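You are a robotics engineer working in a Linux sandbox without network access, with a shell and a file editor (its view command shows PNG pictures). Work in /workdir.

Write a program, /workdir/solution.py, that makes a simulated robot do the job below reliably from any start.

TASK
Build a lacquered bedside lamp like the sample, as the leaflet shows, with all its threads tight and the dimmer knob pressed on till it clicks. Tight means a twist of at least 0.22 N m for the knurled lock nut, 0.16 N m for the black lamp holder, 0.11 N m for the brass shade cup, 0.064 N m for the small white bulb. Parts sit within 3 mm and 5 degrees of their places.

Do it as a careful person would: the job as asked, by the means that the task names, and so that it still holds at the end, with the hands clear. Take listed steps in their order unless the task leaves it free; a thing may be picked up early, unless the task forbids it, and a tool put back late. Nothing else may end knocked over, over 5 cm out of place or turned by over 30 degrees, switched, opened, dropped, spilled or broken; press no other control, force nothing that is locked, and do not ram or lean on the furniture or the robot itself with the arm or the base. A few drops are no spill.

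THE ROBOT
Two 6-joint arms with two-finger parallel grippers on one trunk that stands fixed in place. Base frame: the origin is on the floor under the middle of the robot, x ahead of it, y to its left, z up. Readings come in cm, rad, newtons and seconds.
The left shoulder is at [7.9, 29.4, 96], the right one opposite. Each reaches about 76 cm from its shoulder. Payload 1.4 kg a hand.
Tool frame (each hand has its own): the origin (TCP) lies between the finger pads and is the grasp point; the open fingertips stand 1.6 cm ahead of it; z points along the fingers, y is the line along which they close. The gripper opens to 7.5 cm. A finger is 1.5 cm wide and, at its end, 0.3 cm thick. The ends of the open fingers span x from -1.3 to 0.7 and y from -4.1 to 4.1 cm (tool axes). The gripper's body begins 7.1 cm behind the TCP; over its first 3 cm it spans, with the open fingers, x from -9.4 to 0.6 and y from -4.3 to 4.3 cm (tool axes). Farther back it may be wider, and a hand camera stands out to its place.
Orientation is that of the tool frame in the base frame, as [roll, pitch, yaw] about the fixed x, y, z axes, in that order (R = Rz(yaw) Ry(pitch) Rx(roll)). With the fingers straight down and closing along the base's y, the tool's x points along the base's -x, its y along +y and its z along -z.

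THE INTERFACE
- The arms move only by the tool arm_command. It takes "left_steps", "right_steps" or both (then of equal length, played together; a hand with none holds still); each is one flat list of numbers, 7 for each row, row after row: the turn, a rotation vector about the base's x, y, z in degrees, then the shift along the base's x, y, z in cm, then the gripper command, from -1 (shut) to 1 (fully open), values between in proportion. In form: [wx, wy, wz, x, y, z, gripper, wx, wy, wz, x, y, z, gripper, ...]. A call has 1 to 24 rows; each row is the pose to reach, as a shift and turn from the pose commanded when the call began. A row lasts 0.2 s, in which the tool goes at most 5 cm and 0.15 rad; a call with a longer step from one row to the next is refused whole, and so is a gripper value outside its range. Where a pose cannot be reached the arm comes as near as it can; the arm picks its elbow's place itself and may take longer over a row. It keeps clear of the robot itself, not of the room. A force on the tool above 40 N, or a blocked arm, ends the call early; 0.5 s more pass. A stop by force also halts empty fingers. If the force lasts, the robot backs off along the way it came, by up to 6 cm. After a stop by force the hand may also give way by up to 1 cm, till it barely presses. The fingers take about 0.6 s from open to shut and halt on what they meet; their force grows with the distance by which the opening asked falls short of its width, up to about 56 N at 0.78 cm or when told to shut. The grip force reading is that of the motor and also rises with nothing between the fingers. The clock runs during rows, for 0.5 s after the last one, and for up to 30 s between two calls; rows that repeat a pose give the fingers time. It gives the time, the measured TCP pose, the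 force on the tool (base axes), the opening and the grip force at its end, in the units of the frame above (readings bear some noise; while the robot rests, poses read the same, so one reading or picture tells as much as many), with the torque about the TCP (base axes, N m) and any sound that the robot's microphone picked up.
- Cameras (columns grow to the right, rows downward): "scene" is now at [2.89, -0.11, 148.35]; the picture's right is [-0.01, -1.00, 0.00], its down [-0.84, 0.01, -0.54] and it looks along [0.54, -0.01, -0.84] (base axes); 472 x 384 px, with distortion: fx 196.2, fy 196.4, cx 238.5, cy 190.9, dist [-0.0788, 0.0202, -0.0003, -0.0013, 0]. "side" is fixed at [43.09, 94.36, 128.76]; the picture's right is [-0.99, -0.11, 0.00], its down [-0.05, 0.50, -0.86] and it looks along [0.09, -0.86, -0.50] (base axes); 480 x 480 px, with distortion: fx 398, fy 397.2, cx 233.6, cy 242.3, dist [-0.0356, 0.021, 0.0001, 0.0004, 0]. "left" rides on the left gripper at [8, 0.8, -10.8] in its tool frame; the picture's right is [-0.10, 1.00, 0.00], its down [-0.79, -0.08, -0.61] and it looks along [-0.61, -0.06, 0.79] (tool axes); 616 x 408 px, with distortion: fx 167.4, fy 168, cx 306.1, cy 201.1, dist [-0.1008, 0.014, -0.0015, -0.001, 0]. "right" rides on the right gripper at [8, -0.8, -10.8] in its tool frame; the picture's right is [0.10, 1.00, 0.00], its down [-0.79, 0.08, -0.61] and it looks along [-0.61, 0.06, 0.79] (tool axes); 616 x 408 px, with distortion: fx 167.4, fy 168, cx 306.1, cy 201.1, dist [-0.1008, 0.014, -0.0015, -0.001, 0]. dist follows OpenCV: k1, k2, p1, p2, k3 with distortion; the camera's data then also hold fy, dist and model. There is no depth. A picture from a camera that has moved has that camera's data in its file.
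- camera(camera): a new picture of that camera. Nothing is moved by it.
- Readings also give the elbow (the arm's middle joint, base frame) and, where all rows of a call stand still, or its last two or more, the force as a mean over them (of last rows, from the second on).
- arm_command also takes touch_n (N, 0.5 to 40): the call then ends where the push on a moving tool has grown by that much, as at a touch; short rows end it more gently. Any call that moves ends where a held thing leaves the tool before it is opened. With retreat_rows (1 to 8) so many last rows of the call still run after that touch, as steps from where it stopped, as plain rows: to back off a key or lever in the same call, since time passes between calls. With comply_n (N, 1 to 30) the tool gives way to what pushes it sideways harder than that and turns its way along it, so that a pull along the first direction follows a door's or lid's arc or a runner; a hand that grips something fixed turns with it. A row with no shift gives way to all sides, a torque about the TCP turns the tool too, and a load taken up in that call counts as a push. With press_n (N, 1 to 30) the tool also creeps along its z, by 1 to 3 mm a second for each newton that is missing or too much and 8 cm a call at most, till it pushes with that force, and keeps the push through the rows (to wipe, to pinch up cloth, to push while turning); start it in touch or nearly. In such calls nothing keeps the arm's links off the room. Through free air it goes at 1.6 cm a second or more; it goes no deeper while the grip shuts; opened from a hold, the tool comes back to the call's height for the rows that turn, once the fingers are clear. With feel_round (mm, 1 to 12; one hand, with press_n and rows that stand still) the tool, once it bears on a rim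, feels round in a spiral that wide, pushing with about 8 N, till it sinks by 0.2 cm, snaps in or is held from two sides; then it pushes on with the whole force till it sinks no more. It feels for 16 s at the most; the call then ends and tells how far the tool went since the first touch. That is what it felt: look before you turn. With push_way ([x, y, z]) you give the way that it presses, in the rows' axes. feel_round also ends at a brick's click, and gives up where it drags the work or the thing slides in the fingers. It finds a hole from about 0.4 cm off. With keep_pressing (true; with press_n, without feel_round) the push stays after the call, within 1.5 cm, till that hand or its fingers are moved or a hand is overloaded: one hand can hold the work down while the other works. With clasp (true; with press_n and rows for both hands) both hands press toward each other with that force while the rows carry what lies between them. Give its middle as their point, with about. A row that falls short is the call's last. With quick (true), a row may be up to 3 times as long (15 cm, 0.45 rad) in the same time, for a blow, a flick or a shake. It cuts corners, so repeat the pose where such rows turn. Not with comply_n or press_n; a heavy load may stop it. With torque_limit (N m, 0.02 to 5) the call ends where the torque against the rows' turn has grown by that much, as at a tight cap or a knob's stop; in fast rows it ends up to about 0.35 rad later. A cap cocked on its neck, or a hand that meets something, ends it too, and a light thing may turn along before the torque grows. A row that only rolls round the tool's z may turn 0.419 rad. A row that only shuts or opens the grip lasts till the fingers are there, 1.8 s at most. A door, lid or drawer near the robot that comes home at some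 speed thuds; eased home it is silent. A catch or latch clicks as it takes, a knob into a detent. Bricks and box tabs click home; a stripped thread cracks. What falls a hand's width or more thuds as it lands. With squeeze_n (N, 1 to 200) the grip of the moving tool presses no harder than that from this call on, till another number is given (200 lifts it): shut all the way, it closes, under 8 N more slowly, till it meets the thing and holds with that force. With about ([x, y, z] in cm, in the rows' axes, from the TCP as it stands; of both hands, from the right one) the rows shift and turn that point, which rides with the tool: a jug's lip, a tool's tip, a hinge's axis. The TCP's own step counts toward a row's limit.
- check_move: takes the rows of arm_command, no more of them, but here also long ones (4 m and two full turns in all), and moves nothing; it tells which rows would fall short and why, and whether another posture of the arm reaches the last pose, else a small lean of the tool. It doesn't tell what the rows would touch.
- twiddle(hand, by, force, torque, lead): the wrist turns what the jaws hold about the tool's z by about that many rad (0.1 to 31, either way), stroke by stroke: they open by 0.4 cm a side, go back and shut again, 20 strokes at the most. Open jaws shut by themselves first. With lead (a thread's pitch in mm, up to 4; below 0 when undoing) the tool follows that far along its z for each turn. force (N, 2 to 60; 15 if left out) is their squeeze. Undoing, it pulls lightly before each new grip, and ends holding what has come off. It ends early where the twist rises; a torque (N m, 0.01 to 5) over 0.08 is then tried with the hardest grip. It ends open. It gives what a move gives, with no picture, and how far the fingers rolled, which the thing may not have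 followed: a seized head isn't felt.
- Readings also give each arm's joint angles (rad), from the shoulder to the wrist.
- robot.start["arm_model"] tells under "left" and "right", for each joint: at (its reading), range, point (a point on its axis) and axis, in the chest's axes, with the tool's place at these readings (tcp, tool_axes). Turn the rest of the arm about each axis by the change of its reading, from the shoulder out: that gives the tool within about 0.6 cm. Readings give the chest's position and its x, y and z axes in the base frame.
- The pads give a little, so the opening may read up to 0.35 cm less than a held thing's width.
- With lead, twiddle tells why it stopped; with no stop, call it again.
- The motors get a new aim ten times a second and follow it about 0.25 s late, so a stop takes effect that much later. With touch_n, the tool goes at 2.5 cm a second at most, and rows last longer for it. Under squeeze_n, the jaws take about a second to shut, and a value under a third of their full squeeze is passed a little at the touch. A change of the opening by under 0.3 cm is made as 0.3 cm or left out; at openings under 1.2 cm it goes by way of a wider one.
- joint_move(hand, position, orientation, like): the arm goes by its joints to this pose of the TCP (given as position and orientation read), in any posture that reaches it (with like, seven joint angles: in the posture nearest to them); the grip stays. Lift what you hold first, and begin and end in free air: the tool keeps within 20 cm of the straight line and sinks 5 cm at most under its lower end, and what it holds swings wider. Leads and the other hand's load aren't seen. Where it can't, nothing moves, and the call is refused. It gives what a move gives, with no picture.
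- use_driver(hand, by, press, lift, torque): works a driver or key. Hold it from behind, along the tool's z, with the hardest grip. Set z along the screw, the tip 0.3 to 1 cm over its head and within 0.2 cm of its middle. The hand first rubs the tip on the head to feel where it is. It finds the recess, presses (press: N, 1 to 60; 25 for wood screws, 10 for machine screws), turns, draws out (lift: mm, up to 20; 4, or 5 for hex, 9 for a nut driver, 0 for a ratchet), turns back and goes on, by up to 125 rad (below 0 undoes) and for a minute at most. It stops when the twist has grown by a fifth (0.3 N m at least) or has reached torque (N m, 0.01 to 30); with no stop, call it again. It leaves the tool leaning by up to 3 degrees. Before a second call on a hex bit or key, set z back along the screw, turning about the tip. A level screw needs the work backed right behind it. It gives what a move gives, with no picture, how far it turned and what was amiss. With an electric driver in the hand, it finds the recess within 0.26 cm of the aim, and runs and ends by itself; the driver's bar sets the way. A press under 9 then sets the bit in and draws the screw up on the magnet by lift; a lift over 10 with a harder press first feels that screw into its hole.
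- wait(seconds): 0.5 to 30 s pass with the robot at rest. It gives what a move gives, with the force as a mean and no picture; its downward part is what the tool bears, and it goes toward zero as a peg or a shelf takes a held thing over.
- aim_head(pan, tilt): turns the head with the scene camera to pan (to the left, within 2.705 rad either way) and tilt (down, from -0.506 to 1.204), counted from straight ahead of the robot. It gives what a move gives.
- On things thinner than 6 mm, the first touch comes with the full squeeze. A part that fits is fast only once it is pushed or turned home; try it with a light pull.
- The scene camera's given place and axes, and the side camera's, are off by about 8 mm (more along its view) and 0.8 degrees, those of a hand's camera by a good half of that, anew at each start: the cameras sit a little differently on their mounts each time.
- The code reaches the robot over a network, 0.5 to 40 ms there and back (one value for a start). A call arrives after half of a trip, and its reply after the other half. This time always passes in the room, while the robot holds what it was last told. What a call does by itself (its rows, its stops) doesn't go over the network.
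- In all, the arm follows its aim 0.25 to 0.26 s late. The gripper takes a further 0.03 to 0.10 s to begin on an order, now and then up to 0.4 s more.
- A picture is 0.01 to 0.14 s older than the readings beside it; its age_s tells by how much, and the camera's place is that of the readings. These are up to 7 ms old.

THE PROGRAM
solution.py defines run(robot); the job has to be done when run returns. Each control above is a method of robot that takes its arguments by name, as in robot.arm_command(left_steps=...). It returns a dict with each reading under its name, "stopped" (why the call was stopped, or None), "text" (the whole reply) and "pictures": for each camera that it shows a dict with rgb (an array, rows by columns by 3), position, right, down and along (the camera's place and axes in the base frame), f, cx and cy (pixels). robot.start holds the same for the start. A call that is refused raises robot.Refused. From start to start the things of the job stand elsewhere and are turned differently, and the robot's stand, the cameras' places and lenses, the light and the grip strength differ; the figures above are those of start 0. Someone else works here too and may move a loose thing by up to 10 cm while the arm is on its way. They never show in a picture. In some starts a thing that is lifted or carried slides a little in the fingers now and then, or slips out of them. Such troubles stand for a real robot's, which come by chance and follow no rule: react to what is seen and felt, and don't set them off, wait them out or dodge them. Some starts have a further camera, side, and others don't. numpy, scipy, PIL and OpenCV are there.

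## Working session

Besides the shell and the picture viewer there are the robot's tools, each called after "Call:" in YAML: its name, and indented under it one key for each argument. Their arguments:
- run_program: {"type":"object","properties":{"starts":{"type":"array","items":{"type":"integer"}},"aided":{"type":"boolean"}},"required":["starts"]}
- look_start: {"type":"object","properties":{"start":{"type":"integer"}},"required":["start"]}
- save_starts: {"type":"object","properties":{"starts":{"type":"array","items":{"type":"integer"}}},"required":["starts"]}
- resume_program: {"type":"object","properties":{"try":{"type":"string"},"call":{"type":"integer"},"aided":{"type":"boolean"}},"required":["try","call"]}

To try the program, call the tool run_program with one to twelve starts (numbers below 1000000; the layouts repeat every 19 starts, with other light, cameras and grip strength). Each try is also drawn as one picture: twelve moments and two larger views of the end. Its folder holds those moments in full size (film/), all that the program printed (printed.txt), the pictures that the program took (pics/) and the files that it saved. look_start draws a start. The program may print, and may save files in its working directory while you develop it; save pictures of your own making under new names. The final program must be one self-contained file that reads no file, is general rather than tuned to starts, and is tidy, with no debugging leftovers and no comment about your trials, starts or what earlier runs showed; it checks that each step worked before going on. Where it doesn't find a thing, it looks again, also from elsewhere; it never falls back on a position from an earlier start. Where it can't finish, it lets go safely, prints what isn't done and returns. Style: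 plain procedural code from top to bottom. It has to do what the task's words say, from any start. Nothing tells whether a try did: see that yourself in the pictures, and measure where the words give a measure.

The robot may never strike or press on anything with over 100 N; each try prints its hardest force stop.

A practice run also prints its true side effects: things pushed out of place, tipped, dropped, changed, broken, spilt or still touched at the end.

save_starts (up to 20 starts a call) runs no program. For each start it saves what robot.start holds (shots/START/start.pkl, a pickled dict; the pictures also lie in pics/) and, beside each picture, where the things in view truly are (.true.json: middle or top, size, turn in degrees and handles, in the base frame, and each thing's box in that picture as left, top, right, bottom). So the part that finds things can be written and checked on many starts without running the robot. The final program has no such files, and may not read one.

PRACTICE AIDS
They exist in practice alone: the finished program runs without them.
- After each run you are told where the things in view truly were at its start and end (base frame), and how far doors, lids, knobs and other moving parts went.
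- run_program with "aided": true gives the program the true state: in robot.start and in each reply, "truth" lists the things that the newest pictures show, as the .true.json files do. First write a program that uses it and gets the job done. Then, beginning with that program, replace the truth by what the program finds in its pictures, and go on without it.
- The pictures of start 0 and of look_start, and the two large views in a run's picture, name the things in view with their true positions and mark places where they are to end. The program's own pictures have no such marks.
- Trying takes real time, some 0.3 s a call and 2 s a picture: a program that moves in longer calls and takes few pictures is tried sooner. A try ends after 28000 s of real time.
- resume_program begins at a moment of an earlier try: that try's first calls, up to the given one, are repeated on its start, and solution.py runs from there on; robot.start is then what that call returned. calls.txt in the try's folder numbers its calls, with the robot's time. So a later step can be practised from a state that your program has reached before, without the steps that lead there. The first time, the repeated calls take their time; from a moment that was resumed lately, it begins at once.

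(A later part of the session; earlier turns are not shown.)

```bash
cd /workdir && cat src/10_motion.py src/20_belief.py
```

```text
import contextlib

import cv2
import numpy as np
from scipy.optimize import linear_sum_assignment
from scipy.spatial.transform import Rotation

# ---------------------------------------------------------------- geometry

UP = np.array([0.0, 0.0, 1.0])


def turn(vector):
    return cv2.Rodrigues(np.asarray(vector, float))[0]


def turn_of(matrix):
    return Rotation.from_matrix(matrix).as_rotvec()


def frame(position=(0, 0, 0), rotation=np.eye(3)):
    result = np.eye(4)
    result[:3, :3], result[:3, 3] = rotation, position
    return result


def turn_about(point, vector):
    rotation = turn(vector)
    return frame(point - rotation @ point, rotation)


def apply(pose, points):
    return np.asarray(points) @ pose[:3, :3].T + pose[:3, 3]


def raised(pose, height):
    return frame(height * UP) @ pose


def level_way(heading):
    return np.array([np.cos(np.radians(heading)), np.sin(np.radians(heading)), 0])


def heading_of(way):
    return np.degrees(np.arctan2(way[1], way[0]))


def wrapped(angle):
    return (angle + 180) % 360 - 180


def hand_pose(position, tilt, heading):
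    """Tool frame with level jaws whose fingers lean from straight down toward the heading."""
    rotation = Rotation.from_euler("ZY", [heading, -tilt], degrees=True).as_matrix()
    return frame(position, rotation @ np.diag([-1.0, 1.0, -1.0]))


# ---------------------------------------------------------------- arm model

HANDS = ("left", "right")
JOINTS = [0, 1, 3, 4, 5, 6]
FRICTION = np.array([0.006, 0.017, 0.016, 0.020, 0.012, 0.012])
GEAR_PLAY = 0.002
ARM = {}
STATE = {}
BELIEF = {}


def chain(hand, q, stand=np.eye(4)):
    """Tool frame, joint axes and points on them for the joint angles q."""
    arm = ARM[hand]
    pose = stand @ arm["chest"]
    axes, points = np.zeros((6, 3)), np.zeros((6, 3))
    for k in range(6):
        axes[k], points[k] = pose[:3, :3] @ arm["axis"][k], apply(pose, arm["point"][k])
        pose = pose @ turn_about(arm["point"][k], arm["axis"][k] * (q[k] - arm["at"][k]))
    return pose @ arm["tool"], axes, points


def solve(hand, goal, q, stand=np.eye(4), offset=0.0, margin=0.0):
    """Joint angles near q that put the tool at the goal frame, or None."""
    low, high = ARM[hand]["range"].T
    for _ in range(25):
        tool, axes, points = chain(hand, q + offset, stand)
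        error = np.r_[goal[:3, 3] - tool[:3, 3], 20 * turn_of(goal[:3, :3] @ tool[:3, :3].T)]
        if np.linalg.norm(error) < 0.002:
            return q
        jacobian = np.c_[np.cross(axes, tool[:3, 3] - points), 20 * axes].T
        step = np.linalg.solve(jacobian.T @ jacobian + 0.2 * np.eye(6), jacobian.T @ error)
        q = np.clip(q + step / max(1, np.abs(step).max() / 0.5), low + margin, high - margin)
    return None


def read(reply):
    """Takes over the readings of a reply."""
    STATE["reply"] = reply
    STATE["heard"] += str(reply.get("heard") or "")
    for hand, arm in ARM.items():
        rotation = Rotation.from_euler("xyz", reply[hand + "_orientation"]).as_matrix()
        coarse = np.array(reply[hand + "_joint angles"])[JOINTS]
        fine = solve(hand, frame(reply[hand + "_position"], rotation), coarse)
        motor = coarse if fine is None else fine
        arm["way"] = np.clip(arm["way"] + (motor - arm["motor"]) / GEAR_PLAY, -1, 1)
        arm["motor"], arm["width"] = motor, reply[hand + "_width"]


def set_up_arms(robot):
    STATE.update(robot=robot, heard="", busy="left", retries=0, chance=np.random.default_rng(0))
    start = robot.start
    for hand in HANDS:
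        model = start["arm_model"][hand]
        at, axis = np.array(model["at"])[JOINTS], np.array(model["axis"])[JOINTS]
        ARM[hand] = dict(
            at=at, axis=axis / np.linalg.norm(axis, axis=1, keepdims=True),
            point=np.array(model["point"])[JOINTS], range=np.array(model["range"])[JOINTS],
            chest=frame(start["chest position"], np.array(start["chest axes"]).T),
            tool=frame(model["tcp"], Rotation.from_matrix(np.array(model["tool_axes"]).T).as_matrix()),
            motor=at, command=at, way=np.zeros(6), grip=1.0, friction=np.array([FRICTION, FRICTION]))
    read(start)


# ---------------------------------------------------------------- what is known of the robot and the things

def value(name):
    return BELIEF["mean"][BELIEF["names"] == name]


def drop_unknown(name):
    keep = BELIEF["names"] != name
    BELIEF.update(names=BELIEF["names"][keep], mean=BELIEF["mean"][keep], cov=BELIEF["cov"][np.ix_(keep, keep)])


def add_unknown(name, sigma, mean=0.0):
    """Adds six numbers that the pictures are to tell, or starts them afresh."""
    drop_unknown(name)
    cov = np.pad(BELIEF["cov"], (0, 6))
    cov[-6:, -6:] = np.diag((np.asarray(sigma, float) + 1e-4) ** 2)
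    BELIEF.update(names=np.r_[BELIEF["names"], [name] * 6], mean=np.r_[BELIEF["mean"], np.zeros(6) + mean], cov=cov)


def loosen(name, sigma):
    """Allows for a change of about sigma in an unknown since it was last seen."""
    chosen = BELIEF["names"] == name
    BELIEF["cov"][chosen, chosen] += np.square(sigma)


def reset_belief():
    STATE.update(postures=0, calibrated=False, clutter=[])
    THINGS.clear()
    BELIEF.update(names=np.array([], str), mean=np.zeros(0), cov=np.zeros((0, 0)))
    add_unknown("scene mount", [0.8, 0.8, 1.2, 0.015, 0.015, 0.015])
    for hand in HANDS:
        ARM[hand]["wobble"] = None
        add_unknown(hand + " offset", [0.02, 0.02, 0.02, 0.04, 0.04, 0.04])
        add_unknown(hand + " play", [0.001] * 6, [-0.002, -0.0005, 0, -0.001, -0.0015, -0.001])
        add_unknown(hand + " sag", [0, 0.001, 0.001, 0.004, 0.004, 0.004], [0, 0.001, 0.001, 0.004, 0.005, 0.005])
        add_unknown(hand + " stand", [0.8, 0.8, 1.0, 0.012, 0.012, 0.005])
        add_unknown(hand + " mount", [0.5, 0.5, 0.5, 0.01, 0.01, 0.01])


def nudged(pose, name):
    """The pose, shifted and turned about its own origin by the unknown of that name."""
    six = value(name)
    return frame(pose[:3, 3] + six[:3], turn(six[3:]) @ pose[:3, :3])


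def twists(name, point, axes=np.eye(3)):
    """How space moves for a small change of each unknown, if the named one shifts and turns it at the point."""
    result = np.zeros((6, len(BELIEF["mean"])))
    result[:, BELIEF["names"] == name] = np.block([[axes, np.cross(point, axes.T).T], [0 * axes, axes]])
    return result


def stand_of(hand):
    shoulder = frame(apply(ARM[hand]["chest"], ARM[hand]["point"][0]))
    return nudged(shoulder, hand + " stand") @ np.linalg.inv(shoulder)


def error_terms(hand, q, way):
    """The weights with which the unknowns of an arm add to its joint readings."""
    tool, axes, points = chain(hand, q)
    load = np.zeros(6)
    for mass, place, joints in ((1.4, points[1:3].mean(0), 2), (1.0, points[2:4].mean(0), 3),
                                (0.9, points[4], 4), (0.8, apply(tool, [0, 0, -9]), 6)):
        load[:joints] -= 0.098 * mass * (np.cross(place - points, UP) * axes).sum(1)[:joints]
    return {hand + " offset": np.ones(6), hand + " play": way, hand + " sag": load}


def joint_error(terms):
    return sum(value(name) * weight for name, weight in terms.items())


def posture(hand):
    """All that tells where an arm is now. Each new posture has a small error of its own, its wobble."""
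    arm = ARM[hand]
    if arm["wobble"] is None or np.abs(arm["motor"] - arm["wobble at"]).max() > 0.1:
        STATE["postures"] += 1
        arm["wobble"], arm["wobble at"] = f"wobble {STATE['postures']}", arm["motor"]
        add_unknown(arm["wobble"], [0.001, 0.0007, 0.0007, 0.0012, 0.0015, 0.0012])
    terms = {**error_terms(hand, arm["motor"], arm["way"]), arm["wobble"]: np.ones(6)}
    return dict(motor=arm["motor"], width=arm["width"], terms=terms)


def forget_wobbles():
    for name in set(BELIEF["names"]) - {arm["wobble"] for arm in ARM.values()}:
        if name.startswith("wobble"):
            drop_unknown(name)


def true_tool(hand, state):
    """The true tool frame in that posture, and how the unknowns move it."""
    tool, axes, points = chain(hand, state["motor"] + joint_error(state["terms"]), stand_of(hand))
    motion = twists(hand + " stand", points[0])
    for name, weight in state["terms"].items():
        motion[:, BELIEF["names"] == name] = np.c_[np.cross(points, axes), axes].T * weight
    return tool, motion


def tool_now(hand):
    return true_tool(hand, posture(hand))[0]


def reach(hand, goal, seed, margin=0.04):
    """The motor angles near the seed that truly put the tool at the goal frame, or None."""
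    for _ in range(2):
        if seed is not None:
            seed = solve(hand, goal, seed, stand_of(hand), joint_error(error_terms(hand, seed, 0)), margin)
    return seed


# ---------------------------------------------------------------- the parts

TABLE = 74.0
# Colour and outline of each kind of thing: convex pieces, each as (radius, height) pairs about the thing's axis.
KINDS = {
    "cone": ("red", [[(2.93, 0), (2.88, 0.7), (2.33, 1.24), (1.39, 1.79)]]),
    "disc": ("yellow", [[(2.39, 0), (2.41, 0.8)]]),
    "spacer": ("yellow", [[(1.29, 0), (1.28, 0.72)]]),
    "vase": ("black", [[(1.64, 0), (2.76, 0.67), (2.76, 1.77), (1.36, 3.16)]]),
    "neck": ("green", [[(1.85, 0), (1.86, 0.72), (1.57, 1.07), (0.99, 1.37)]]),
    "nut": ("yellow", [[(1.5, 0), (1.5, 0.8)]]),
    "holder": ("black", [[(1.55, 0), (1.6, 1.15)], [(1.2, 1.15), (1.16, 3.3)]]),
    "cup": ("yellow", [[(2.84, 0), (2.82, 1.32)]]),
    "bulb": ("white", [[(0.7, 1.5), (1.2, 2.5), (1.33, 3.4), (1.3, 4.4), (1.0, 5.2), (0.5, 5.6)], [(0.58, 0), (0.58, 1.5)]]),
    "shade": ("yellow", [[(2.51, 0), (2.56, 7.7)]]),
    "knob": ("yellow", [[(1.03, 0), (0.98, 1.1)]]),
    "pin": ("grey", [[(0.3, 0), (0.3, 0.65)]]),
    "crown": ("black", [[(2.82, 0.7), (2.89, 1.38), (2.37, 1.73), (1.42, 2.08)], [(2.2, 0), (2.2, 0.7)]]),
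    "base": ("red", [[(6.68, 0), (6.76, 1.67), (6.09, 2.28), (4.5, 2.51)], [(0.5, 2.6), (0.5, 19.5)]]),
    "sample": ("red", [[(6.68, 0), (6.76, 1.67), (6.09, 2.28), (4.5, 2.51)], [(2.9, 2.6), (2.9, 31.0)]]),
}
KINDS.update({colour + " bead": (colour, [[(1.29, 0), (1.82, 0.21), (2.06, 0.82), (2.04, 1.17), (1.81, 1.45), (1.01, 1.77)]])
              for colour in ("red", "green", "blue")})
EITHER_WAY_UP = ("disc", "spacer", "red bead", "green bead", "blue bead", "nut", "cup", "shade", "knob")
# The parts in the order of building. Their levels, like all heights on the lamp, are counted from the foot of its base.
PARTS = [("cone", 2.5), ("disc", 4.3), ("green bead", 5.2), ("spacer", 7.0), ("vase", 7.8), ("spacer", 11.0), ("red bead", 11.8),
         ("disc", 13.6), ("blue bead", 14.5), ("neck", 16.3), ("nut", 17.7), ("holder", 18.75), ("cup", 20.0), ("bulb", 20.8),
         ("shade", 20.4), ("crown", 27.5), ("knob", 2.6)]
ROD_TOP, HOLDER_TOP = 19.5, 22.2
THINGS = []
CIRCLE = np.array([[np.cos(a), np.sin(a), 0] for a in np.linspace(0, 2 * np.pi, 48, endpoint=False)])
# One finger with the jaws shut, and the gripper's body, wrist and camera, as corners in the tool frame.
FINGER = np.array([[0.7, 0, 1.6], [0.7, 0.3, 1.6], [-0.5, 0, 1.6], [-0.5, 0.3, 1.6],
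                   [0.7, 0, -5], [0.7, 2.4, -5], [-5.5, 0, -4], [-5.5, 2.4, -4]])
BODY = [np.array([[x, y, z] for x, z in profile for y in (-half_width, half_width)]) for half_width, profile in (
    (4.6, [(0.8, -5), (-7, -5), (-9.4, -6.8), (-9.4, -10.1), (0.8, -10.1)]),
    (3.2, [(-1.2, -10), (-7.6, -10), (-7.6, -19), (-1.2, -19)]),
    (2.3, [(8.8, -10.4), (10.0, -12.1), (8.2, -13.5), (7.0, -11.6)]))]


def clouds(kind):
    return [np.vstack([CIRCLE * radius + UP * height for radius, height in piece]) for piece in KINDS[kind][1]]


def fingers(width):
    return [(FINGER + [0, width / 2, 0]) * [1, side, 1] for side in (1, -1)]


def lying_bulb(middle, heading):
    """The frame of the bulb as it lies on the table with the middle of its glass there and its cap toward the heading."""
    return frame([*middle[:2], TABLE + 1.3], turn(heading * UP) @ turn([0, -np.pi / 2, 0])) @ frame([0, 0, -3.6])


def upside_down(kind, pose):
    return pose @ frame(height_of(kind) * UP, turn([0, np.pi, 0]))


def put(thing, pose, sigma, on="table"):
    """Starts the estimate of a thing's pose afresh: on the table, on the lamp's base or in a hand, in the frame of that."""
    thing.update(anchor=pose, on=on)
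    add_unknown(thing["name"], sigma)


def lose(thing):
    thing.update(anchor=None, on="table")
    drop_unknown(thing["name"])


def pose_of(thing):
    return nudged(thing["anchor"], thing["name"])


def first(kind):
    return next((thing for thing in THINGS if thing["kind"] == kind), None)


def placed_things():
    return [thing for thing in THINGS if (first("base") if thing["on"] == "base" else thing)["anchor"] is not None]


def held_thing(hand):
    return next((thing for thing in THINGS if thing["on"] == hand), None)


def radius_of(kind):
    return max(radius for piece in KINDS[kind][1] for radius, _ in piece)


def height_of(kind):
    return max(height for piece in KINDS[kind][1] for _, height in piece)


def points_of(thing, pose):
    return apply(pose, np.vstack(clouds(thing["kind"])))


def carrier_of(thing, tools=None):
    """The frame of what a thing is on, now or with the tools as given, and how the unknowns move it."""
    if thing["on"] in HANDS:
        return tools[thing["on"]] if tools else true_tool(thing["on"], posture(thing["on"]))
    return room_pose(first("base")) if thing["on"] == "base" else (np.eye(4), 0)


def room_pose(thing, tools=None):
    """A thing's frame in the room, and how the unknowns move it."""
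    carrier, motion = carrier_of(thing, tools)
    pose = carrier @ pose_of(thing)
    return pose, motion + twists(thing["name"], pose[:3, 3], carrier[:3, :3])


def on_lamp(height, offset=0):
    """A point at a height over the foot of the lamp's base, on its axis or offset from that."""
    return apply(room_pose(first("base"))[0], height * UP + offset)


def off_axis(pose):
    return np.linalg.norm((pose[:3, 3] - on_lamp(0))[:2])


def obstacles(leave_out=()):
    """Everything that stands on the table, as upright cylinders: x, y, radius, and the heights of top and bottom."""
    result = list(STATE["clutter"])
    for thing in placed_things():
        if thing["on"] not in HANDS and thing["name"] not in leave_out:
            for cloud in clouds(thing["kind"]):
                points = apply(room_pose(thing)[0], cloud)
                middle = points[:, :2].mean(0)
                result.append([*middle, np.linalg.norm(points[:, :2] - middle, axis=1).max(), points[:, 2].max(), TABLE])
    return np.array(result).reshape(-1, 5)


def room_around(point, cylinders):
    return (np.linalg.norm(point[:2] - cylinders[:, :2], axis=1) - cylinders[:, 2]).min(initial=99)
```

```bash
cd /workdir && cat src/40_moves.py
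```

```text
# ---------------------------------------------------------------- moving the arms

class Trouble(Exception):
    """A step has not gone as it should."""


def send(hand, commands, **options):
    """Plays a list of motor commands."""
    arm = ARM[hand]
    rows, last = [], arm["command"]
    for q in commands:
        before, after = chain(hand, last)[0], chain(hand, q)[0]
        count = int(max(np.linalg.norm(after[:3, 3] - before[:3, 3]) / 4.6,
                        np.linalg.norm(turn_of(after[:3, :3] @ before[:3, :3].T)) / 0.14)) + 1
        rows += list(np.linspace(last, q, count + 1)[1:])
        last = q
    for batch in np.array_split(rows, (len(rows) + 23) // 24):
        origin, steps = chain(hand, arm["command"])[0], []
        for q in batch:
            pose = chain(hand, q)[0]
            steps += [*np.degrees(turn_of(pose[:3, :3] @ origin[:3, :3].T)), *(pose[:3, 3] - origin[:3, 3]), arm["grip"]]
        try:
            reply = STATE["robot"].arm_command(**{hand + "_steps": [float(number) for number in steps]}, **options)
        except STATE["robot"].Refused as refusal:
            raise Trouble(f"a move was refused: {refusal}") from refusal
        read(reply)
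        arm["command"] = batch[-1]
        if reply["stopped"] or "out of reach" in reply["text"]:
            for each in HANDS if reply["stopped"] else [hand]:
                hold_still(each)
            raise Trouble(reply["stopped"] or f"the {hand} arm fell short of its place")


def hold_still(hand):
    """After a call that ended early: sees to it that the commanded pose is the one that the arm is in."""
    arm, reply = ARM[hand], STATE["reply"]
    arm["command"], arm["adrift"] = arm["motor"], True
    with contextlib.suppress(STATE["robot"].Refused):
        read(STATE["robot"].joint_move(hand=hand, position=list(reply[hand + "_position"]),
                                       orientation=list(reply[hand + "_orientation"]), like=list(reply[hand + "_joint angles"])))
        arm["adrift"] = False


def lead(hand, step):
    """By how much the commands have to lead the joints for them to move that way against their friction."""
    forward, backward = ARM[hand]["friction"]
    return np.where(step > 0, forward, -backward)


def follow(hand, path, rest=1, **options):
    """Sets the jaws as they are wanted, then takes the arm along a list of motor angles."""
    arm = ARM[hand]
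    last, commands = arm["motor"], [arm["command"]]
    for q in path:
        moving = np.abs(q - last) > 0.0008
        commands.append(np.where(moving, q + lead(hand, q - last), commands[-1]))
        last = np.where(moving, q, last)
    send(hand, commands + commands[-1:] * rest, **options)


def eased(count):
    return (1 - np.cos(np.arange(1, count + 1) * np.pi / count)) / 2


def row_count(before, after, pace):
    distance, angle = np.linalg.norm(after[:3, 3] - before[:3, 3]), np.linalg.norm(turn_of(after[:3, :3] @ before[:3, :3].T))
    return int(max(distance / 2.8, angle / 0.08) / pace) + 3


def sweep(hand, a, b):
    """A smooth path from one posture to another."""
    count = max(row_count(chain(hand, a)[0], chain(hand, b)[0], 1.0), int(np.abs(b - a).max() / 0.08) + 3)
    return a + eased(count)[:, None] * (b - a)


def trace(hand, poses, **options):
    """Takes the tool through a list of frames."""
    path = [ARM[hand]["motor"]]
    for pose in poses:
        path.append(reach(hand, pose, path[-1], 0.025))
        if path[-1] is None:
            raise Trouble(f"the {hand} arm cannot reach along its way")
    follow(hand, path[1:], **options)


def glide(hand, goal, pace=0.5):
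    """Takes the tool to a frame along a straight line."""
    start = tool_now(hand)
    shift, twist = goal[:3, 3] - start[:3, 3], turn_of(goal[:3, :3] @ start[:3, :3].T)
    trace(hand, [frame(start[:3, 3] + share * shift, turn(share * twist) @ start[:3, :3])
                 for share in eased(row_count(start, goal, pace))])


def back_off(hand):
    glide(hand, tool_now(hand) @ frame([0, 0, -6]))


def relax(hand):
    """Commands the posture that the arm is in, so that friction holds it and it does not creep."""
    send(hand, [ARM[hand]["motor"]])


def settle(hand, point, goal, across, upright, tries=14):
    """Brings a point that rides with the tool near enough to the goal, with as few joints as will do.

    Joints jump when they break loose, so for a small step a joint backs off and comes again. Friction holds the others."""
    arm, scale = ARM[hand], 1 / np.array([across, across, upright])
    for _ in range(tries):
        place = apply(tool_now(hand), point)
        error = (goal - place) * scale
        log("    settle", goal - place, (arm["command"] - arm["motor"]) * 1000, level=2)  #D
        if max(np.hypot(*error[:2]), abs(error[2])) < 1:
            return True
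        _, axes, points = chain(hand, arm["motor"])
        levers = np.cross(axes, place - points) * scale
        for joints in ([3], [4], [3, 4], [1], [1, 3], [1, 4], [1, 3, 4]):
            step = np.zeros(6)
            step[joints] = np.linalg.lstsq(levers[joints].T, error, rcond=None)[0]
            if np.linalg.norm(error - step @ levers) < 0.7:
                break
        moving, small = step != 0, (step != 0) & (np.abs(step) < 0.5 * FRICTION)
        way, target = np.where(small, 1, np.sign(step)), arm["motor"] + step
        command = target + moving * lead(hand, way)
        back = np.where(small, target + 1.9 * lead(hand, -way), arm["motor"])
        send(hand, [back, back] * int(small.any()) + [(back + 3 * command) / 4, command, command])
        lag = np.clip(way * (command - arm["motor"]), 0.5 * FRICTION, 1.8 * FRICTION)
        for k in joints:
            arm["friction"][int(way[k] < 0), k] += 0.3 * (lag[k] - arm["friction"][int(way[k] < 0), k])
    return False


def sink(hand, depth):
    """Lowers the tool by the shoulder alone, which bears only lightly on whatever is in the way."""
    arm = ARM[hand]
    tool, axes, points = chain(hand, arm["motor"])
    step = -depth / np.cross(axes[1], tool[:3, 3] - points[1])[2] * np.eye(6)[1]
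    command = arm["motor"] + lead(hand, step) * np.eye(6)[1]
    send(hand, [command + share * step for share in (0, 0.4, 0.8, 1, 1)])


def wiggle(hand):
    """Circles the wrist's commands, so that a thing that bears lightly on a rim slides about on it."""
    arm = ARM[hand]
    middle = arm["command"] + [0, 0, 0, 0.012, 0, 0]
    circle = [middle + min(1, 0.4 + angle / 8) * np.array([0, 0, 0, 0.04 * np.sin(angle), 0.03 * np.cos(angle), 0])
              for angle in np.arange(0, 13, np.pi / 3)]
    send(hand, circle + [arm["command"]])


def grip_for(width):
    return float(np.clip(width / 3.75 - 1, -1, 1))


def set_jaws(hand, width, **options):
    """Opens or shuts the fingers to a width."""
    arm = ARM[hand]
    if np.abs(arm["command"] - arm["motor"]).max() > 0.005:
        relax(hand)
    arm["grip"] = grip_for(width)
    send(hand, [arm["command"]] * 2, **options)


# ---------------------------------------------------------------- keeping clear

def spread(corners, count):
    """Points along all lines between the corners."""
    a, b = np.triu_indices(len(corners), 1)
    return np.vstack([corners, *np.linspace(corners[a], corners[b], count + 2)[1:-1]])


def hand_points(hand, width):
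    """Points all over a hand and what it holds, in the tool frame."""
    pieces = [spread(piece, 4) for piece in fingers(width)] + [spread(piece, 2) for piece in BODY]
    for thing in placed_things():
        if thing["on"] == hand:
            pieces += [apply(pose_of(thing), cloud[::4]) for cloud in clouds(thing["kind"])]
    return np.vstack(pieces)


def arm_cylinders(hand, q):
    """Upright cylinders that hold an arm in this posture."""
    tool, _, joints = chain(hand, q + value(hand + " offset"), stand_of(hand))
    places = np.vstack([apply(tool, [[0, 0, 0], [-2, 0, -4], [-4.5, 0, -8], [8.9, 0, -12]]), joints[4:], np.linspace(joints[1], joints[3], 8),
                        np.linspace(joints[2], joints[3], 5)])
    radii = np.r_[4, 5, 5.5, 2.5, np.full(len(places) - 4, 5.0)]
    return np.c_[places[:, :2], radii, places[:, 2] + radii, places[:, 2] - radii]


def other(hand):
    return HANDS[hand == "left"]


def gap_to(hand, q, points, cylinders, floor):
    """How far an arm in this posture keeps from the cylinders and a floor."""
    tool, _, joints = chain(hand, q + value(hand + " offset"), stand_of(hand))
    spine = np.vstack([np.linspace(joints[k], joints[k + 1], count) for k, count in ((2, 8), (3, 3), (4, 3))])
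    places = np.vstack([apply(tool, points), spine])
    thickness = np.r_[np.zeros(len(points)), np.full(len(spine), 4.5)]
    beside = np.hypot(places[:, :1] - cylinders[:, 0], places[:, 1:2] - cylinders[:, 1]) - cylinders[:, 2]
    beyond = np.maximum(places[:, 2:] - cylinders[:, 3], cylinders[:, 4] - places[:, 2:])
    gaps = np.minimum(np.maximum(beside, beyond).min(1, initial=99), places[:, 2] - floor)
    return (gaps - thickness).min()


def body_gap(hand, tool, points):
    """How far a hand in this frame keeps from its shoulder and the robot's trunk."""
    places = apply(tool, points)
    offsets = places - apply(ARM[hand]["chest"], ARM[hand]["point"][0])
    from_shoulder = np.maximum(np.hypot(*offsets.T[:2]) - 15, offsets[:, 2] - 5)
    return min(from_shoulder.min(), (places[:, ::2] - [17.5, 88]).max(1).min())


def clearance(hand, q, points, cylinders, floor=TABLE):
    return min(gap_to(hand, q, points, cylinders, floor), body_gap(hand, chain(hand, q)[0], points))


def find_way(hand, goal, room):
    """Postures from the present one to the goal with a clear way between them, or None."""
    arm, cylinders = ARM[hand], np.vstack([obstacles(), arm_cylinders(other(hand), ARM[other(hand)]["motor"])])
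    start, points = arm["motor"], hand_points(hand, max(arm["width"], 3.75 * (arm["grip"] + 1)))
    ends = [(chain(hand, q)[0][:3, 3], clearance(hand, q, points, cylinders) - 0.3) for q in (start, goal)]

    def is_open(a, b):
        for q in np.linspace(a, b, int(np.abs(b - a).max() / 0.035) + 3)[1:-1]:
            place = chain(hand, q)[0][:3, 3]
            if clearance(hand, q, points, cylinders) < min(room, *(gap + 0.2 * np.linalg.norm(place - end) for end, gap in ends)):
                return False
        return True

    if is_open(start, goal):
        return [start, goal]
    chance, (low, high) = STATE["chance"], arm["range"].T
    scatter = chance.uniform(0.1, 0.7, (600, 1)) * chance.normal(size=(600, 6)) * [0.5, 1, 1, 0.7, 0.3, 0.1]
    vias = np.clip(start + chance.uniform(size=(600, 1)) * (goal - start) + scatter, low + [0.1, 0.1, 0.5, 0.1, 0.5, 0.1], high - 0.1)
    for via in sorted(vias, key=lambda q: np.linalg.norm(q - start) + np.linalg.norm(q - goal)):
        x, _, z = chain(hand, via)[0][:3, 3]
        if x > 20 and z < 125 and clearance(hand, via, points, cylinders) > room and is_open(via, goal) and is_open(start, via):
            log("    via", chain(hand, via)[0][:3, 3], level=2)  #D
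            return [start, via, goal]
    return None


def arms_gap(hand, goal):
    return gap_to(hand, goal, hand_points(hand, 7.5), arm_cylinders(other(hand), ARM[other(hand)]["motor"]), 0)


def travel(hand, goal, room=3.0):
    """Takes an arm to a posture along a clear way; for the working arm the other one makes room."""
    if goal is None:
        raise Trouble(f"the {hand} arm cannot reach its place")
    way = find_way(hand, goal, room) if arms_gap(hand, goal) > 1 else None
    if way is None and hand == STATE["busy"]:
        park(other(hand))
    if way is None and arms_gap(hand, goal) > 1:
        way = find_way(hand, goal, room) or find_way(hand, goal, 1.0)
    if way is None:
        raise Trouble(f"the {hand} arm finds no clear way")
    follow(hand, [q for a, b in zip(way, way[1:]) for q in sweep(hand, a, b)])
    if ARM[hand].get("adrift"):
        hold_still(hand)


def shoulder_bearing(hand, point):
    """The heading from an arm's shoulder to a point, in degrees."""
    return heading_of(point - apply(ARM[hand]["chest"], ARM[hand]["point"][0]))


def hand_heading(hand):
    return wrapped(heading_of(tool_now(hand)[:3, 1]) - 90)


def side_of(hand):
    return 1 if hand == "left" else -1


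def within_reach(hand, goal):
    return np.linalg.norm(apply(goal, [-4, 0, -13]) - apply(ARM[hand]["chest"], ARM[hand]["point"][1])) < 63


def posture_for(hand, goal):
    """Motor angles for a tool frame with the elbow up, or None."""
    return reach(hand, goal, np.array([-np.radians(shoulder_bearing(hand, goal[:3, 3])), 0.9, 1.3, 0.5, 1.57, 0]))


def side_pose(hand, x, y, z, tilt, heading):
    """A tool frame as given for the left hand, mirrored for the right one."""
    return hand_pose([x, y * side_of(hand), z], tilt, heading * side_of(hand))


def parking_posture(hand):
    return posture_for(hand, side_pose(hand, 22, 42, 99, 10, -15))


def is_parked(hand):
    return np.abs(parking_posture(hand) - ARM[hand]["motor"]).max() < 0.15


def park(hand):
    if not is_parked(hand):
        travel(hand, parking_posture(hand))
```

```bash
cd /workdir && cat src/50_pick.py
```

```text
# ---------------------------------------------------------------- looking

# Places of the left hand from which the table is looked over: x, y, z, tilt and heading.
VIEWS = [(36, 40, 97, 5, 5), (46, 36, 97, 20, -15), (46, 20, 98, 40, 15), (42, 9, 97, 20, -10), (33, 14, 97, 0, -45),
         (46, 28, 99, 45, -40), (22, 42, 99, 10, -15)]
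# By how much a thing may have moved unseen: on the table, between the fingers, and as it was let go on the lamp.
SHIFT, SLIDE, TOPPLE = [1.0, 1.0, 0, 0, 0, 0], [0.4, 0, 0.4, 0, 0.15, 0], [0.3, 0.3, 0.3, 0.1, 0.1, 0]


def whim(size):
    """Nothing at the first try; later something by chance, so that a step is not tried twice in just the same way."""
    return np.multiply(size, STATE["chance"].uniform(-1, 1, np.shape(size))) * (STATE["retries"] > 0)


def photograph(camera):
    return develop(STATE["robot"].camera(camera=camera)["pictures"][camera], camera)


def look(cameras, suspects=(), spans=(4, 2.5, 1.5)):
    """Takes pictures and fits the belief to them. The suspects are things that may have moved, each with by how much."""
    forget_wobbles()
    pictures = [photograph(camera) for camera in cameras]
    before = dict(BELIEF)
    adjust(pictures, spans)
    for thing, sigma in suspects:
        pose = follow_up(pictures, thing, sigma)
        if pose is not None:
            BELIEF.update(before)
            put(thing, pose, 0.3 * np.array(sigma), thing["on"])
            before = dict(BELIEF)
            adjust(pictures, spans)
    keep_pictures(pictures)  #D
    return pictures


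def is_clear(hand, goal, room):
    return goal is not None and clearance(hand, goal, hand_points(hand, 7.5), obstacles()) > room


def survey():
    """Looks over the whole table with all cameras."""
    for hand in HANDS:
        park(hand)
    forget_wobbles()
    pictures = [photograph("scene")]
    for hand in HANDS:
        STATE["busy"], ARM[hand]["grip"] = hand, 1.0
        for view in VIEWS:
            goal = posture_for(hand, side_pose(hand, *(view + whim([3, 3, 0, 5, 10]))))
            if is_clear(hand, goal, 2.5):
                travel(hand, goal)
                pictures.append(photograph(hand))
        park(hand)
    (second_sight if STATE["calibrated"] else first_sight)(pictures)
    keep_pictures(pictures[:1], pictures)  #D


def watch(hand, point):
    """Brings a hand to where its camera sees both a point on the lamp and the lamp's base, as near as there is room for it."""
    point = np.r_[point[:2], np.clip(point[2], TABLE + 8, TABLE + 25)]
    for back, swing in ((10, 15), (12, 15), (14, 25), (14, 0), (18, 35), (18, 0), (24, 45)):
        heading = shoulder_bearing(hand, point) - swing * side_of(hand)
        goal = posture_for(hand, hand_pose(point - back * level_way(heading) + 1.5 * UP, 40, heading))
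        if is_clear(hand, goal, 1.0) and arms_gap(hand, goal) > 1.5:
            log("    watch", back, swing, arms_gap(hand, goal), level=2)  #D
            if np.abs(goal - ARM[hand]["motor"]).max() > 0.08:
                ARM[hand]["grip"] = 1.0
                travel(hand, goal)
                relax(hand)
            return


# ---------------------------------------------------------------- choosing a grip

# For each kind: the width between the fingers, and the height over its foot of its waist, where the fingers take it.
GRIPS = {"cone": (5.6, 0.35), "disc": (4.7, 0.42), "red bead": (4.0, 0.9), "green bead": (4.0, 0.9), "blue bead": (4.0, 0.9),
         "spacer": (2.5, 0.4), "vase": (5.3, 1.2), "neck": (3.6, 0.4), "nut": (2.9, 0.43), "holder": (3.0, 0.8),
         "cup": (5.6, 0.8), "bulb": (2.65, 3.3), "shade": (4.9, 3.9), "crown": (5.5, 1.0), "knob": (1.9, 0.95)}
# The least and the best tilt of the tool for putting a thing on.
LEANS = {**dict.fromkeys(GRIPS, (20, 42)), "bulb": (47, 75), "shade": (24, 52), "crown": (24, 48), "knob": (45, 50)}


def waist_of(thing):
    return apply(room_pose(thing)[0], GRIPS[thing["kind"]][1] * UP)


def grip_pose(thing, tilt, heading):
    """The tool frame in which the fingertips reach a little past a thing's waist, but the hand keeps above what it rests on.

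    Only the farthest things are taken with the camera close to the table; there the fingertips just reach the waist."""
    waist, lowest = waist_of(thing), points_of(thing, room_pose(thing)[0])[:, 2].min()
    floor = TABLE if lowest < TABLE + 0.4 else lowest + 0.15 * (thing["on"] == "table")
    corner, middle = (0.7 if tilt > 0 else -0.5), 0.1 + 0.6 * np.tanh(tilt / 20)
    height = max(waist[2] - 0.6, floor + 0.13) + (corner - middle) * np.sin(np.radians(tilt))
    ahead = np.interp(tilt, [-30, 0, 45, 65], [-0.1, 0, 0.1, 0.45]) * level_way(heading)
    tool = hand_pose([*(waist + ahead)[:2], height], tilt, heading) @ frame([-middle, 0, -1.6])
    return frame(max(0, 0.22 - body_height(tool)) * UP - 0.3 * is_flat(tool) * level_way(heading)) @ tool


def is_flat(tool):
    """Whether a hand leans so far that its camera is close to the table."""
    return apply(tool, BODY[2])[:, 2].min() < TABLE + 0.8


def body_height(tool):
    return apply(tool, np.vstack(BODY))[:, 2].min() - TABLE


def drawn_up(tool, height):
    """A frame that is higher, and a little drawn back to spare the arm's reach."""
    return frame(height * (UP - 0.25 * tool[:3, 2] * [1, 1, 0])) @ tool


def hover_pose(thing, tool):
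    return drawn_up(tool, points_of(thing, room_pose(thing)[0])[:, 2].max() - waist_of(thing)[2] + 3)


def held_frame(thing, tool):
    """A thing's frame in the tool's, once the jaws have shut on it and brought it square between them."""
    held, waist = np.linalg.inv(tool) @ room_pose(thing)[0], GRIPS[thing["kind"]][1] * UP
    middle, axis = apply(held, waist) * [1, 0, 1], held[:3, 2] * [1, 0, 1]
    axis /= np.linalg.norm(axis)
    held = frame(middle, np.c_[np.cross([0, 1, 0], axis), [0, 1, 0], axis]) @ frame(-waist)
    return upside_down(thing["kind"], held) if thing["kind"] in EITHER_WAY_UP and axis.sum() > 0 else held


def lean_of(held):
    """The tilt of the tool at which a thing, held in that frame of the tool's, is upright."""
    return np.degrees(np.arctan2(-held[0, 2], -held[2, 2]))


def upright_pose(held, foot, heading):
    """The tool frame that holds a thing upright with its foot there."""
    rotation = hand_pose([0, 0, 0], lean_of(held), heading)[:3, :3]
    rotation = turn(np.cross(rotation @ held[:3, 2], UP)) @ rotation
    return frame(foot - rotation @ held[:3, 3], rotation)


def lamp_top():
    """The height of all that is built so far."""
    return max([ROD_TOP] + [pose_of(thing)[2, 3] + height_of(thing["kind"]) for thing in THINGS if thing["on"] == "base"])


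def approach_pose(hand, thing, held):
    """The tool frame in which a held thing is upright a little over where it goes on."""
    if thing["kind"] == "knob":
        inward = heading_of(on_lamp(0) - pin_top())
        return upright_pose(held, pin_top() + 1.5 * UP, np.clip(shoulder_bearing(hand, pin_top()), inward - 30, inward + 30))
    return upright_pose(held, on_lamp(lamp_top() + 2), shoulder_bearing(hand, on_lamp(0)))


def pin_top():
    return apply(room_pose(first("pin"))[0], height_of("pin") * UP)


def grip_options(thing):
    """The ways in which a hand may take a thing: a first cost, the lean that it gives, and hand, tilt, heading and opening.

    Ways cost more that are like those already tried in vain."""
    kind, waist, axis, options = thing["kind"], waist_of(thing), room_pose(thing)[0][:3, 2], []
    tried = [grip for place, *grip in thing["tried"] if np.linalg.norm(place - waist) < 2]
    for hand in HANDS:
        bearing = shoulder_bearing(hand, waist)
        bias = 0.3 * (hand != STATE["busy"]) + max(0, -bearing * side_of(hand) - 50) / 10 + whim(0.5)
        swings = np.arange(-96, 97, 12) if abs(axis[2]) > 0.9 else np.arange(-180, 180, 12)
        for heading in [*(bearing + swings), heading_of(axis), heading_of(-axis)]:
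            skew, pitch = abs(axis @ level_way(heading + 90)), np.degrees(np.arctan2(axis @ level_way(heading), axis[2]))
            cost = bias + abs(wrapped(heading - bearing)) / 40 + 4 * skew + 8 * skew ** 2 + whim(0.4)
            width = GRIPS[kind][0] + 4 * skew ** 2
            for tilt in [*range(-42, 42, 4), *range(42, 56, 2), *range(56, 61)] if skew < 0.2 or kind == "bulb" else ():
                lean = (tilt + pitch + 45) % 180 - 45 if kind in EITHER_WAY_UP else wrapped(tilt + pitch)
                again = sum(1.5 / (1 + ((tilt - old_tilt) / 12) ** 2 + (wrapped(heading - old_heading) / 25) ** 2)
                            for old_hand, old_tilt, old_heading in tried if old_hand == hand)
                options += [(cost + again + extra, lean, (hand, tilt, heading, min(width + slack, 7.5)))
                            for extra, slack in ((0, 1.8), (0.8, 1.0))]
    return options


def strain(q):
    """What it costs that an arm is nearly stretched out in this posture; endless if there is none."""
    return np.inf if q is None else 5 * max(0, 0.8 - q[2])


def grip_cost(thing, cylinders, hand, tilt, heading, opening):
    """What it costs that an arm is stretched or close to other things in this grip; endless where it cannot be."""
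    tool = grip_pose(thing, tilt, heading)
    deep_enough = apply(tool, FINGER)[:, 2].min() < waist_of(thing)[2] - 0.1
    low = posture_for(hand, tool) if deep_enough and within_reach(hand, tool) else None
    if low is None:
        return np.inf
    points, hover = hand_points(hand, opening), hover_pose(thing, tool)
    gap = min(body_height(tool), clearance(hand, low, points, cylinders, 0), body_gap(hand, hover, points) + 0.5)
    if gap < -0.1 - 0.05 * STATE["retries"]:
        return np.inf
    return 4 * max(0, 1.2 - gap) + 30 * max(0, 0.3 - gap) + strain(reach(hand, hover, low))


def cheapest(options, further_cost, limit):
    """The option that costs least, though under the limit, once its further cost is added; or None."""
    best = None
    for cost, option in sorted(options, key=lambda each: each[0]):
        if cost >= limit:
            break
        cost += further_cost(*option)
        if cost < limit:
            limit, best = cost, option
    STATE["cost"] = limit  #D
    return best


def plan_grip(thing):
    """The grip with which a thing can best be put on straight away, or None."""
    (least, best), cylinders = LEANS[thing["kind"]], obstacles([thing["name"]])

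    def further_cost(hand, tilt, heading, opening):
        cost = grip_cost(thing, cylinders, hand, tilt, heading, opening)
        if cost < np.inf:
            tool = approach_pose(hand, thing, held_frame(thing, grip_pose(thing, tilt, heading)))
            turned = turn_about(on_lamp(0), -np.radians(FLAT) * UP) @ tool if thing["kind"] in THREADS else tool
            cost += max(strain(posture_for(hand, tool)), strain(posture_for(hand, turned)))
            cost += abs(wrapped(heading_of(tool[:3, 1]) - 90 - shoulder_bearing(hand, tool[:3, 3]))) / 15
        return cost

    return cheapest([(cost + abs(lean - best) / 10, grip) for cost, lean, grip in grip_options(thing) if least < lean < 96],
                    further_cost, 5)


def free_spots(thing, hand):
    """Places on the table with room around them and handy for that hand, the best first."""
    cylinders, shoulder = obstacles([thing["name"]]), apply(ARM[hand]["chest"], ARM[hand]["point"][0])
    spots = np.array([[x, y, TABLE] for x in range(36, 55, 3) for y in range(-42, 43, 3)])
    gaps = np.array([room_around(spot, cylinders) for spot in spots])
    costs = np.abs(np.linalg.norm((spots - shoulder)[:, :2], axis=1) - 39) / 4 - np.minimum(gaps, 9) + whim(np.ones(len(spots)))
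    return [spots[k] for k in np.argsort(costs) if gaps[k] > radius_of(thing["kind"]) + 2][:8]


def setting_pose(thing, held, spot, tilt, heading):
    """The tool frame in which a held thing is over a spot and it or the hand all but touches the table."""
    tool = hand_pose(spot, tilt, heading)
    lowest = min(points_of(thing, tool @ held)[:, 2].min(), apply(tool, FINGER)[:, 2].min())
    shift = (spot - apply(tool @ held, GRIPS[thing["kind"]][1] * UP)) * [1, 1, 0]
    return frame(shift + max(TABLE + 0.1 - lowest, 0.7 - body_height(tool)) * UP) @ tool


def resting_tilt(thing, lean):
    """The tilt of the tool at which a thing held with this lean would rest on the table: upright, or on its side for the bulb."""
    return lean - 90 * np.sign(lean) * (thing["kind"] == "bulb")


def plan_setting(thing, hand, held):
    """The tool frame in which a hand can best set a held thing down, so that it is handy next time; or None."""
    lean, cylinders, options = lean_of(held), obstacles([thing["name"]]), []
    level, points, spots = resting_tilt(thing, lean), hand_points(hand, GRIPS[thing["kind"]][0] + 1.4), free_spots(thing, hand)
    for tilt in {np.clip(level, -64, 80), *range(-64, 81, 8)}:
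        drop = points_of(thing, setting_pose(thing, held, TABLE * UP, tilt, 0) @ held)[:, 2].min() - TABLE
        for rank, spot in enumerate(spots):
            for swing in range(-120, 121, 30):
                awkward = abs(wrapped(swing + 180 * (lean < 0))) / 30 if thing["kind"] == "bulb" else abs(swing) / 60
                options.append((abs(level - tilt) / 8 + drop + awkward + rank / 8, (spot, tilt, shoulder_bearing(hand, spot) + swing)))

    def further_cost(*setting):
        tool = setting_pose(thing, held, *setting)
        low = posture_for(hand, tool) if within_reach(hand, tool) else None
        return strain(reach(hand, drawn_up(tool, 4), low)) if low is not None and clearance(hand, low, points, cylinders, 0) > 1 else np.inf

    setting = cheapest(options, further_cost, 20)
    log("  setting", thing["name"], hand, "lean", lean, setting, STATE["cost"])  #D
    return setting and setting_pose(thing, held, *setting)


def plan_shift(thing, leave_out=()):
    """The grip with which a thing can best be taken and set down elsewhere, or None."""
    cylinders, options = obstacles([thing["name"], *leave_out]), []
    for cost, lean, grip in grip_options(thing):
        level = resting_tilt(thing, lean)
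        handy = abs(level) / 20 + 2 * (lean < 0) if thing["kind"] == "bulb" else abs(level - np.clip(level, -40, 52)) / 4
        options.append((cost + handy + abs(grip[1] - 20) / 100, grip))
    return cheapest(options, lambda *grip: grip_cost(thing, cylinders, *grip), 40)


# ---------------------------------------------------------------- picking up and setting down

def come_down(hand, goal):
    """Brings the tool from just above into a frame, along the shoulder's arc.

    A flat hand gets the last bit of reach from the elbow: the wrist would put its camera on the table."""
    arm = ARM[hand]
    tool, axes, points = chain(hand, arm["motor"])
    arc = np.cross(axes[1], tool[:3, 3] - points[1])
    above = frame(0.7 * arc / arc[2]) @ goal
    for _ in range(4 * is_flat(goal)):
        target = reach(hand, above, arm["motor"])
        if target is not None:
            send(hand, [arm["command"] + 0.7 * (target - arm["motor"])] * 3)
        log("    down", (above - tool_now(hand))[:3, 3], target is not None and (target - arm["motor"]) * 1000, arm["motor"][2], level=2)  #D
    settle(hand, np.zeros(3), above[:3, 3], 0.2, 0.3)
    settle(hand, np.zeros(3), goal[:3, 3], 0.17, 0.15)


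def check_bulb(hand, bulb):
    """Finds the lying bulb afresh from close by, unless the view is too flat for it to stand out from the table."""
    pose, near = pose_of(bulb), waist_of(bulb)
    lose(bulb)
    picture, = look([hand], spans=(7, 4, 2.5, 1.5))
    sight = picture["pose"][:3, 3] - near
    if sight[2] > 0.62 * np.linalg.norm(sight):
        pose, picture["known"] = find_bulb([picture], near), known_outlines(picture)
        if pose is None:
            raise Trouble("the bulb is not where it was")
        pose = fit_outline([picture], "bulb", pose, np.diag([1, 1, 0, 0, 0, 0.3]), (5, 4, 3, 2, 1.5))[1]
    log("  bulb", STATE["bulb score"], near, (apply(pose, 3.6 * UP), heading_of(pose[:3, 2])), sight)  #D
    put(bulb, pose, [0] * 6)


def check_place(hand, thing):
    """Looks at a thing from close by, to see that it is still there and just where."""
    loosen(thing["name"], [0.1, 0.1, 0, 0, 0, 0])
    picture, = look([hand], [(thing, SHIFT)], (7, 4, 2.5, 1.5))
    pose = room_pose(thing)[0]
    fit = fit_outline([picture], thing["kind"], pose, np.zeros((6, 6)), (1.5,))[0]
    hidden = covered(outlines(picture, thing["kind"], pose)[0][1], [line for _, line in picture["known"]], 2.0).mean()
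    log("  hover", picture["match"].get(thing["name"]), fit, hidden, value(thing["name"])[:2], shows_colour([picture], thing["kind"], pose))  #D
    if hidden < 0.6 and fit < 0.15:
        lose(thing)
        raise Trouble(f"the {thing['kind']} is not where it was")


def grips(hand, thing):
    """Whether the shut fingers have the thing between them. The lying bulb may also be taken by its ends."""
    spare = 3.5 if thing["kind"] == "bulb" and thing["on"] != "base" else 0.5
    return -0.4 < ARM[hand]["width"] - GRIPS[thing["kind"]][0] < spare


def take_hold(hand, thing, squeeze):
    set_jaws(hand, 0, squeeze_n=squeeze)
    if not grips(hand, thing):
        log("  width", ARM[hand]["width"], level=0)  #D
        lose(thing)
        raise Trouble(f"the fingers did not shut on the {thing['kind']}")


def lift(hand, thing):
    """Lifts the held thing straight up, off the table or clear of the lamp."""
    pose, tool = room_pose(thing)[0], tool_now(hand)
    glide(hand, raised(tool, max(on_lamp(lamp_top() + 1.5)[2] - pose[2, 3], 0.5)) if off_axis(pose) < 2 else drawn_up(tool, 4))


def pick(thing, hand, tilt, heading, opening):
    """Takes a thing and lifts it. Tells whether it did; not if the thing is found to lie otherwise than thought."""
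    pose = room_pose(thing)[0]
    STATE["busy"], ARM[hand]["grip"] = hand, grip_for(opening)
    log("  pick", thing["name"], hand, tilt, heading - shoulder_bearing(hand, pose[:3, 3]), opening, STATE["cost"], pose[:3, 3], pose[:3, 2])  #D
    thing["tried"].append((waist_of(thing), hand, tilt, heading))
    travel(hand, posture_for(hand, hover_pose(thing, grip_pose(thing, tilt, heading))))
    (check_bulb if (thing["kind"], thing["on"]) == ("bulb", "table") else check_place)(hand, thing)
    change = np.linalg.inv(pose) @ room_pose(thing)[0]
    if change[2, 2] < 0.93 or np.linalg.norm(apply(change, GRIPS[thing["kind"]][1] * UP) - GRIPS[thing["kind"]][1] * UP) > 2:
        return False
    if abs(pose[2, 2]) < 0.5:
        heading += wrapped(heading_of(room_pose(thing)[0][:3, 2]) - heading_of(pose[:3, 2]))
    glide(hand, drawn_up(grip_pose(thing, tilt, heading), 0.7))
    look([hand], [(thing, SHIFT)] * (thing["kind"] != "bulb"))
    log("  low", DEV["last"]["match"].get(thing["name"]), value(thing["name"])[:2])  #D
    come_down(hand, grip_pose(thing, tilt, heading))
    take_hold(hand, thing, 25 if thing["kind"] in ("bulb", "shade") else 40)
    sigma = [0.1, 0.05, 0.1, 0.005, 0.01, 0.005] if abs(pose[2, 2]) > 0.99 else [0.2, 0.15, 0.2, 0.04, 0.03, 0.04]
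    put(thing, held_frame(thing, tool_now(hand)), sigma, hand)
    log("  gripped", ARM[hand]["width"], STATE["reply"][hand + "_gripper_force"], pose_of(thing)[:3, 3], pose_of(thing)[:3, 2])  #D
    lift(hand, thing)
    look([hand])
    log("  lifted", DEV["last"]["match"].get(thing["name"]), ARM[hand]["width"], value(thing["name"]))  #D
    return True


def set_down(hand, thing):
    """Sets a held thing down on a free spot of the table. One that is let go aslant has to be looked for again."""
    tool = plan_setting(thing, hand, pose_of(thing))
    if tool is None:
        raise Trouble(f"there is no place to set the {thing['kind']} down")
    travel(hand, posture_for(hand, drawn_up(tool, 4)))
    glide(hand, raised(tool, 0.7))
    come_down(hand, tool)
    pose, waist = room_pose(thing)[0], waist_of(thing)
    set_jaws(hand, ARM[hand]["width"] + 1.4)
    if thing["kind"] == "bulb":
        put(thing, lying_bulb(waist, np.radians(heading_of(-pose[:3, 2]))), [0] * 6)
    elif pose[2, 2] > 0.95 and pose[2, 3] < TABLE + 1.5:
        put(thing, frame([*pose[:2, 3], TABLE]), [0.2, 0.2, 0, 0, 0, 0])
    else:
        lose(thing)
    glide(hand, drawn_up(tool_now(hand), 4))


def in_the_way(thing):
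    """The neighbour that keeps the hands from a thing, and the grip with which it can be shifted."""
    loose = [each for each in placed_things() if each["level"] and each["on"] == "table" and each is not thing]
    for neighbour in sorted(loose, key=lambda each: np.linalg.norm(waist_of(each) - waist_of(thing)))[:4]:
        grip = plan_shift(thing, [neighbour["name"]]) and plan_shift(neighbour)
        if grip:
            return neighbour, grip
    raise Trouble(f"no hand can take the {thing['kind']}")


def fetch(thing):
    """Gets a thing into a hand that can put it on, by way of a handier place on the table if need be. Gives that hand."""
    for _ in range(7):
        if thing["anchor"] is None:
            raise Trouble(f"the {thing['kind']} is not to be seen")
        direct = plan_grip(thing)
        grip = direct or plan_shift(thing)
        taken, grip = (thing, grip) if grip else in_the_way(thing)
        if pick(taken, *grip):
            askew = taken["kind"] == "bulb" and ARM[grip[0]]["width"] > GRIPS["bulb"][0] + 0.15
            if direct and not askew:
                return grip[0]
            set_down(grip[0], taken)
            if taken["anchor"] is None:
                survey()
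    raise Trouble(f"no hand gets a good hold of the {thing['kind']}")
```

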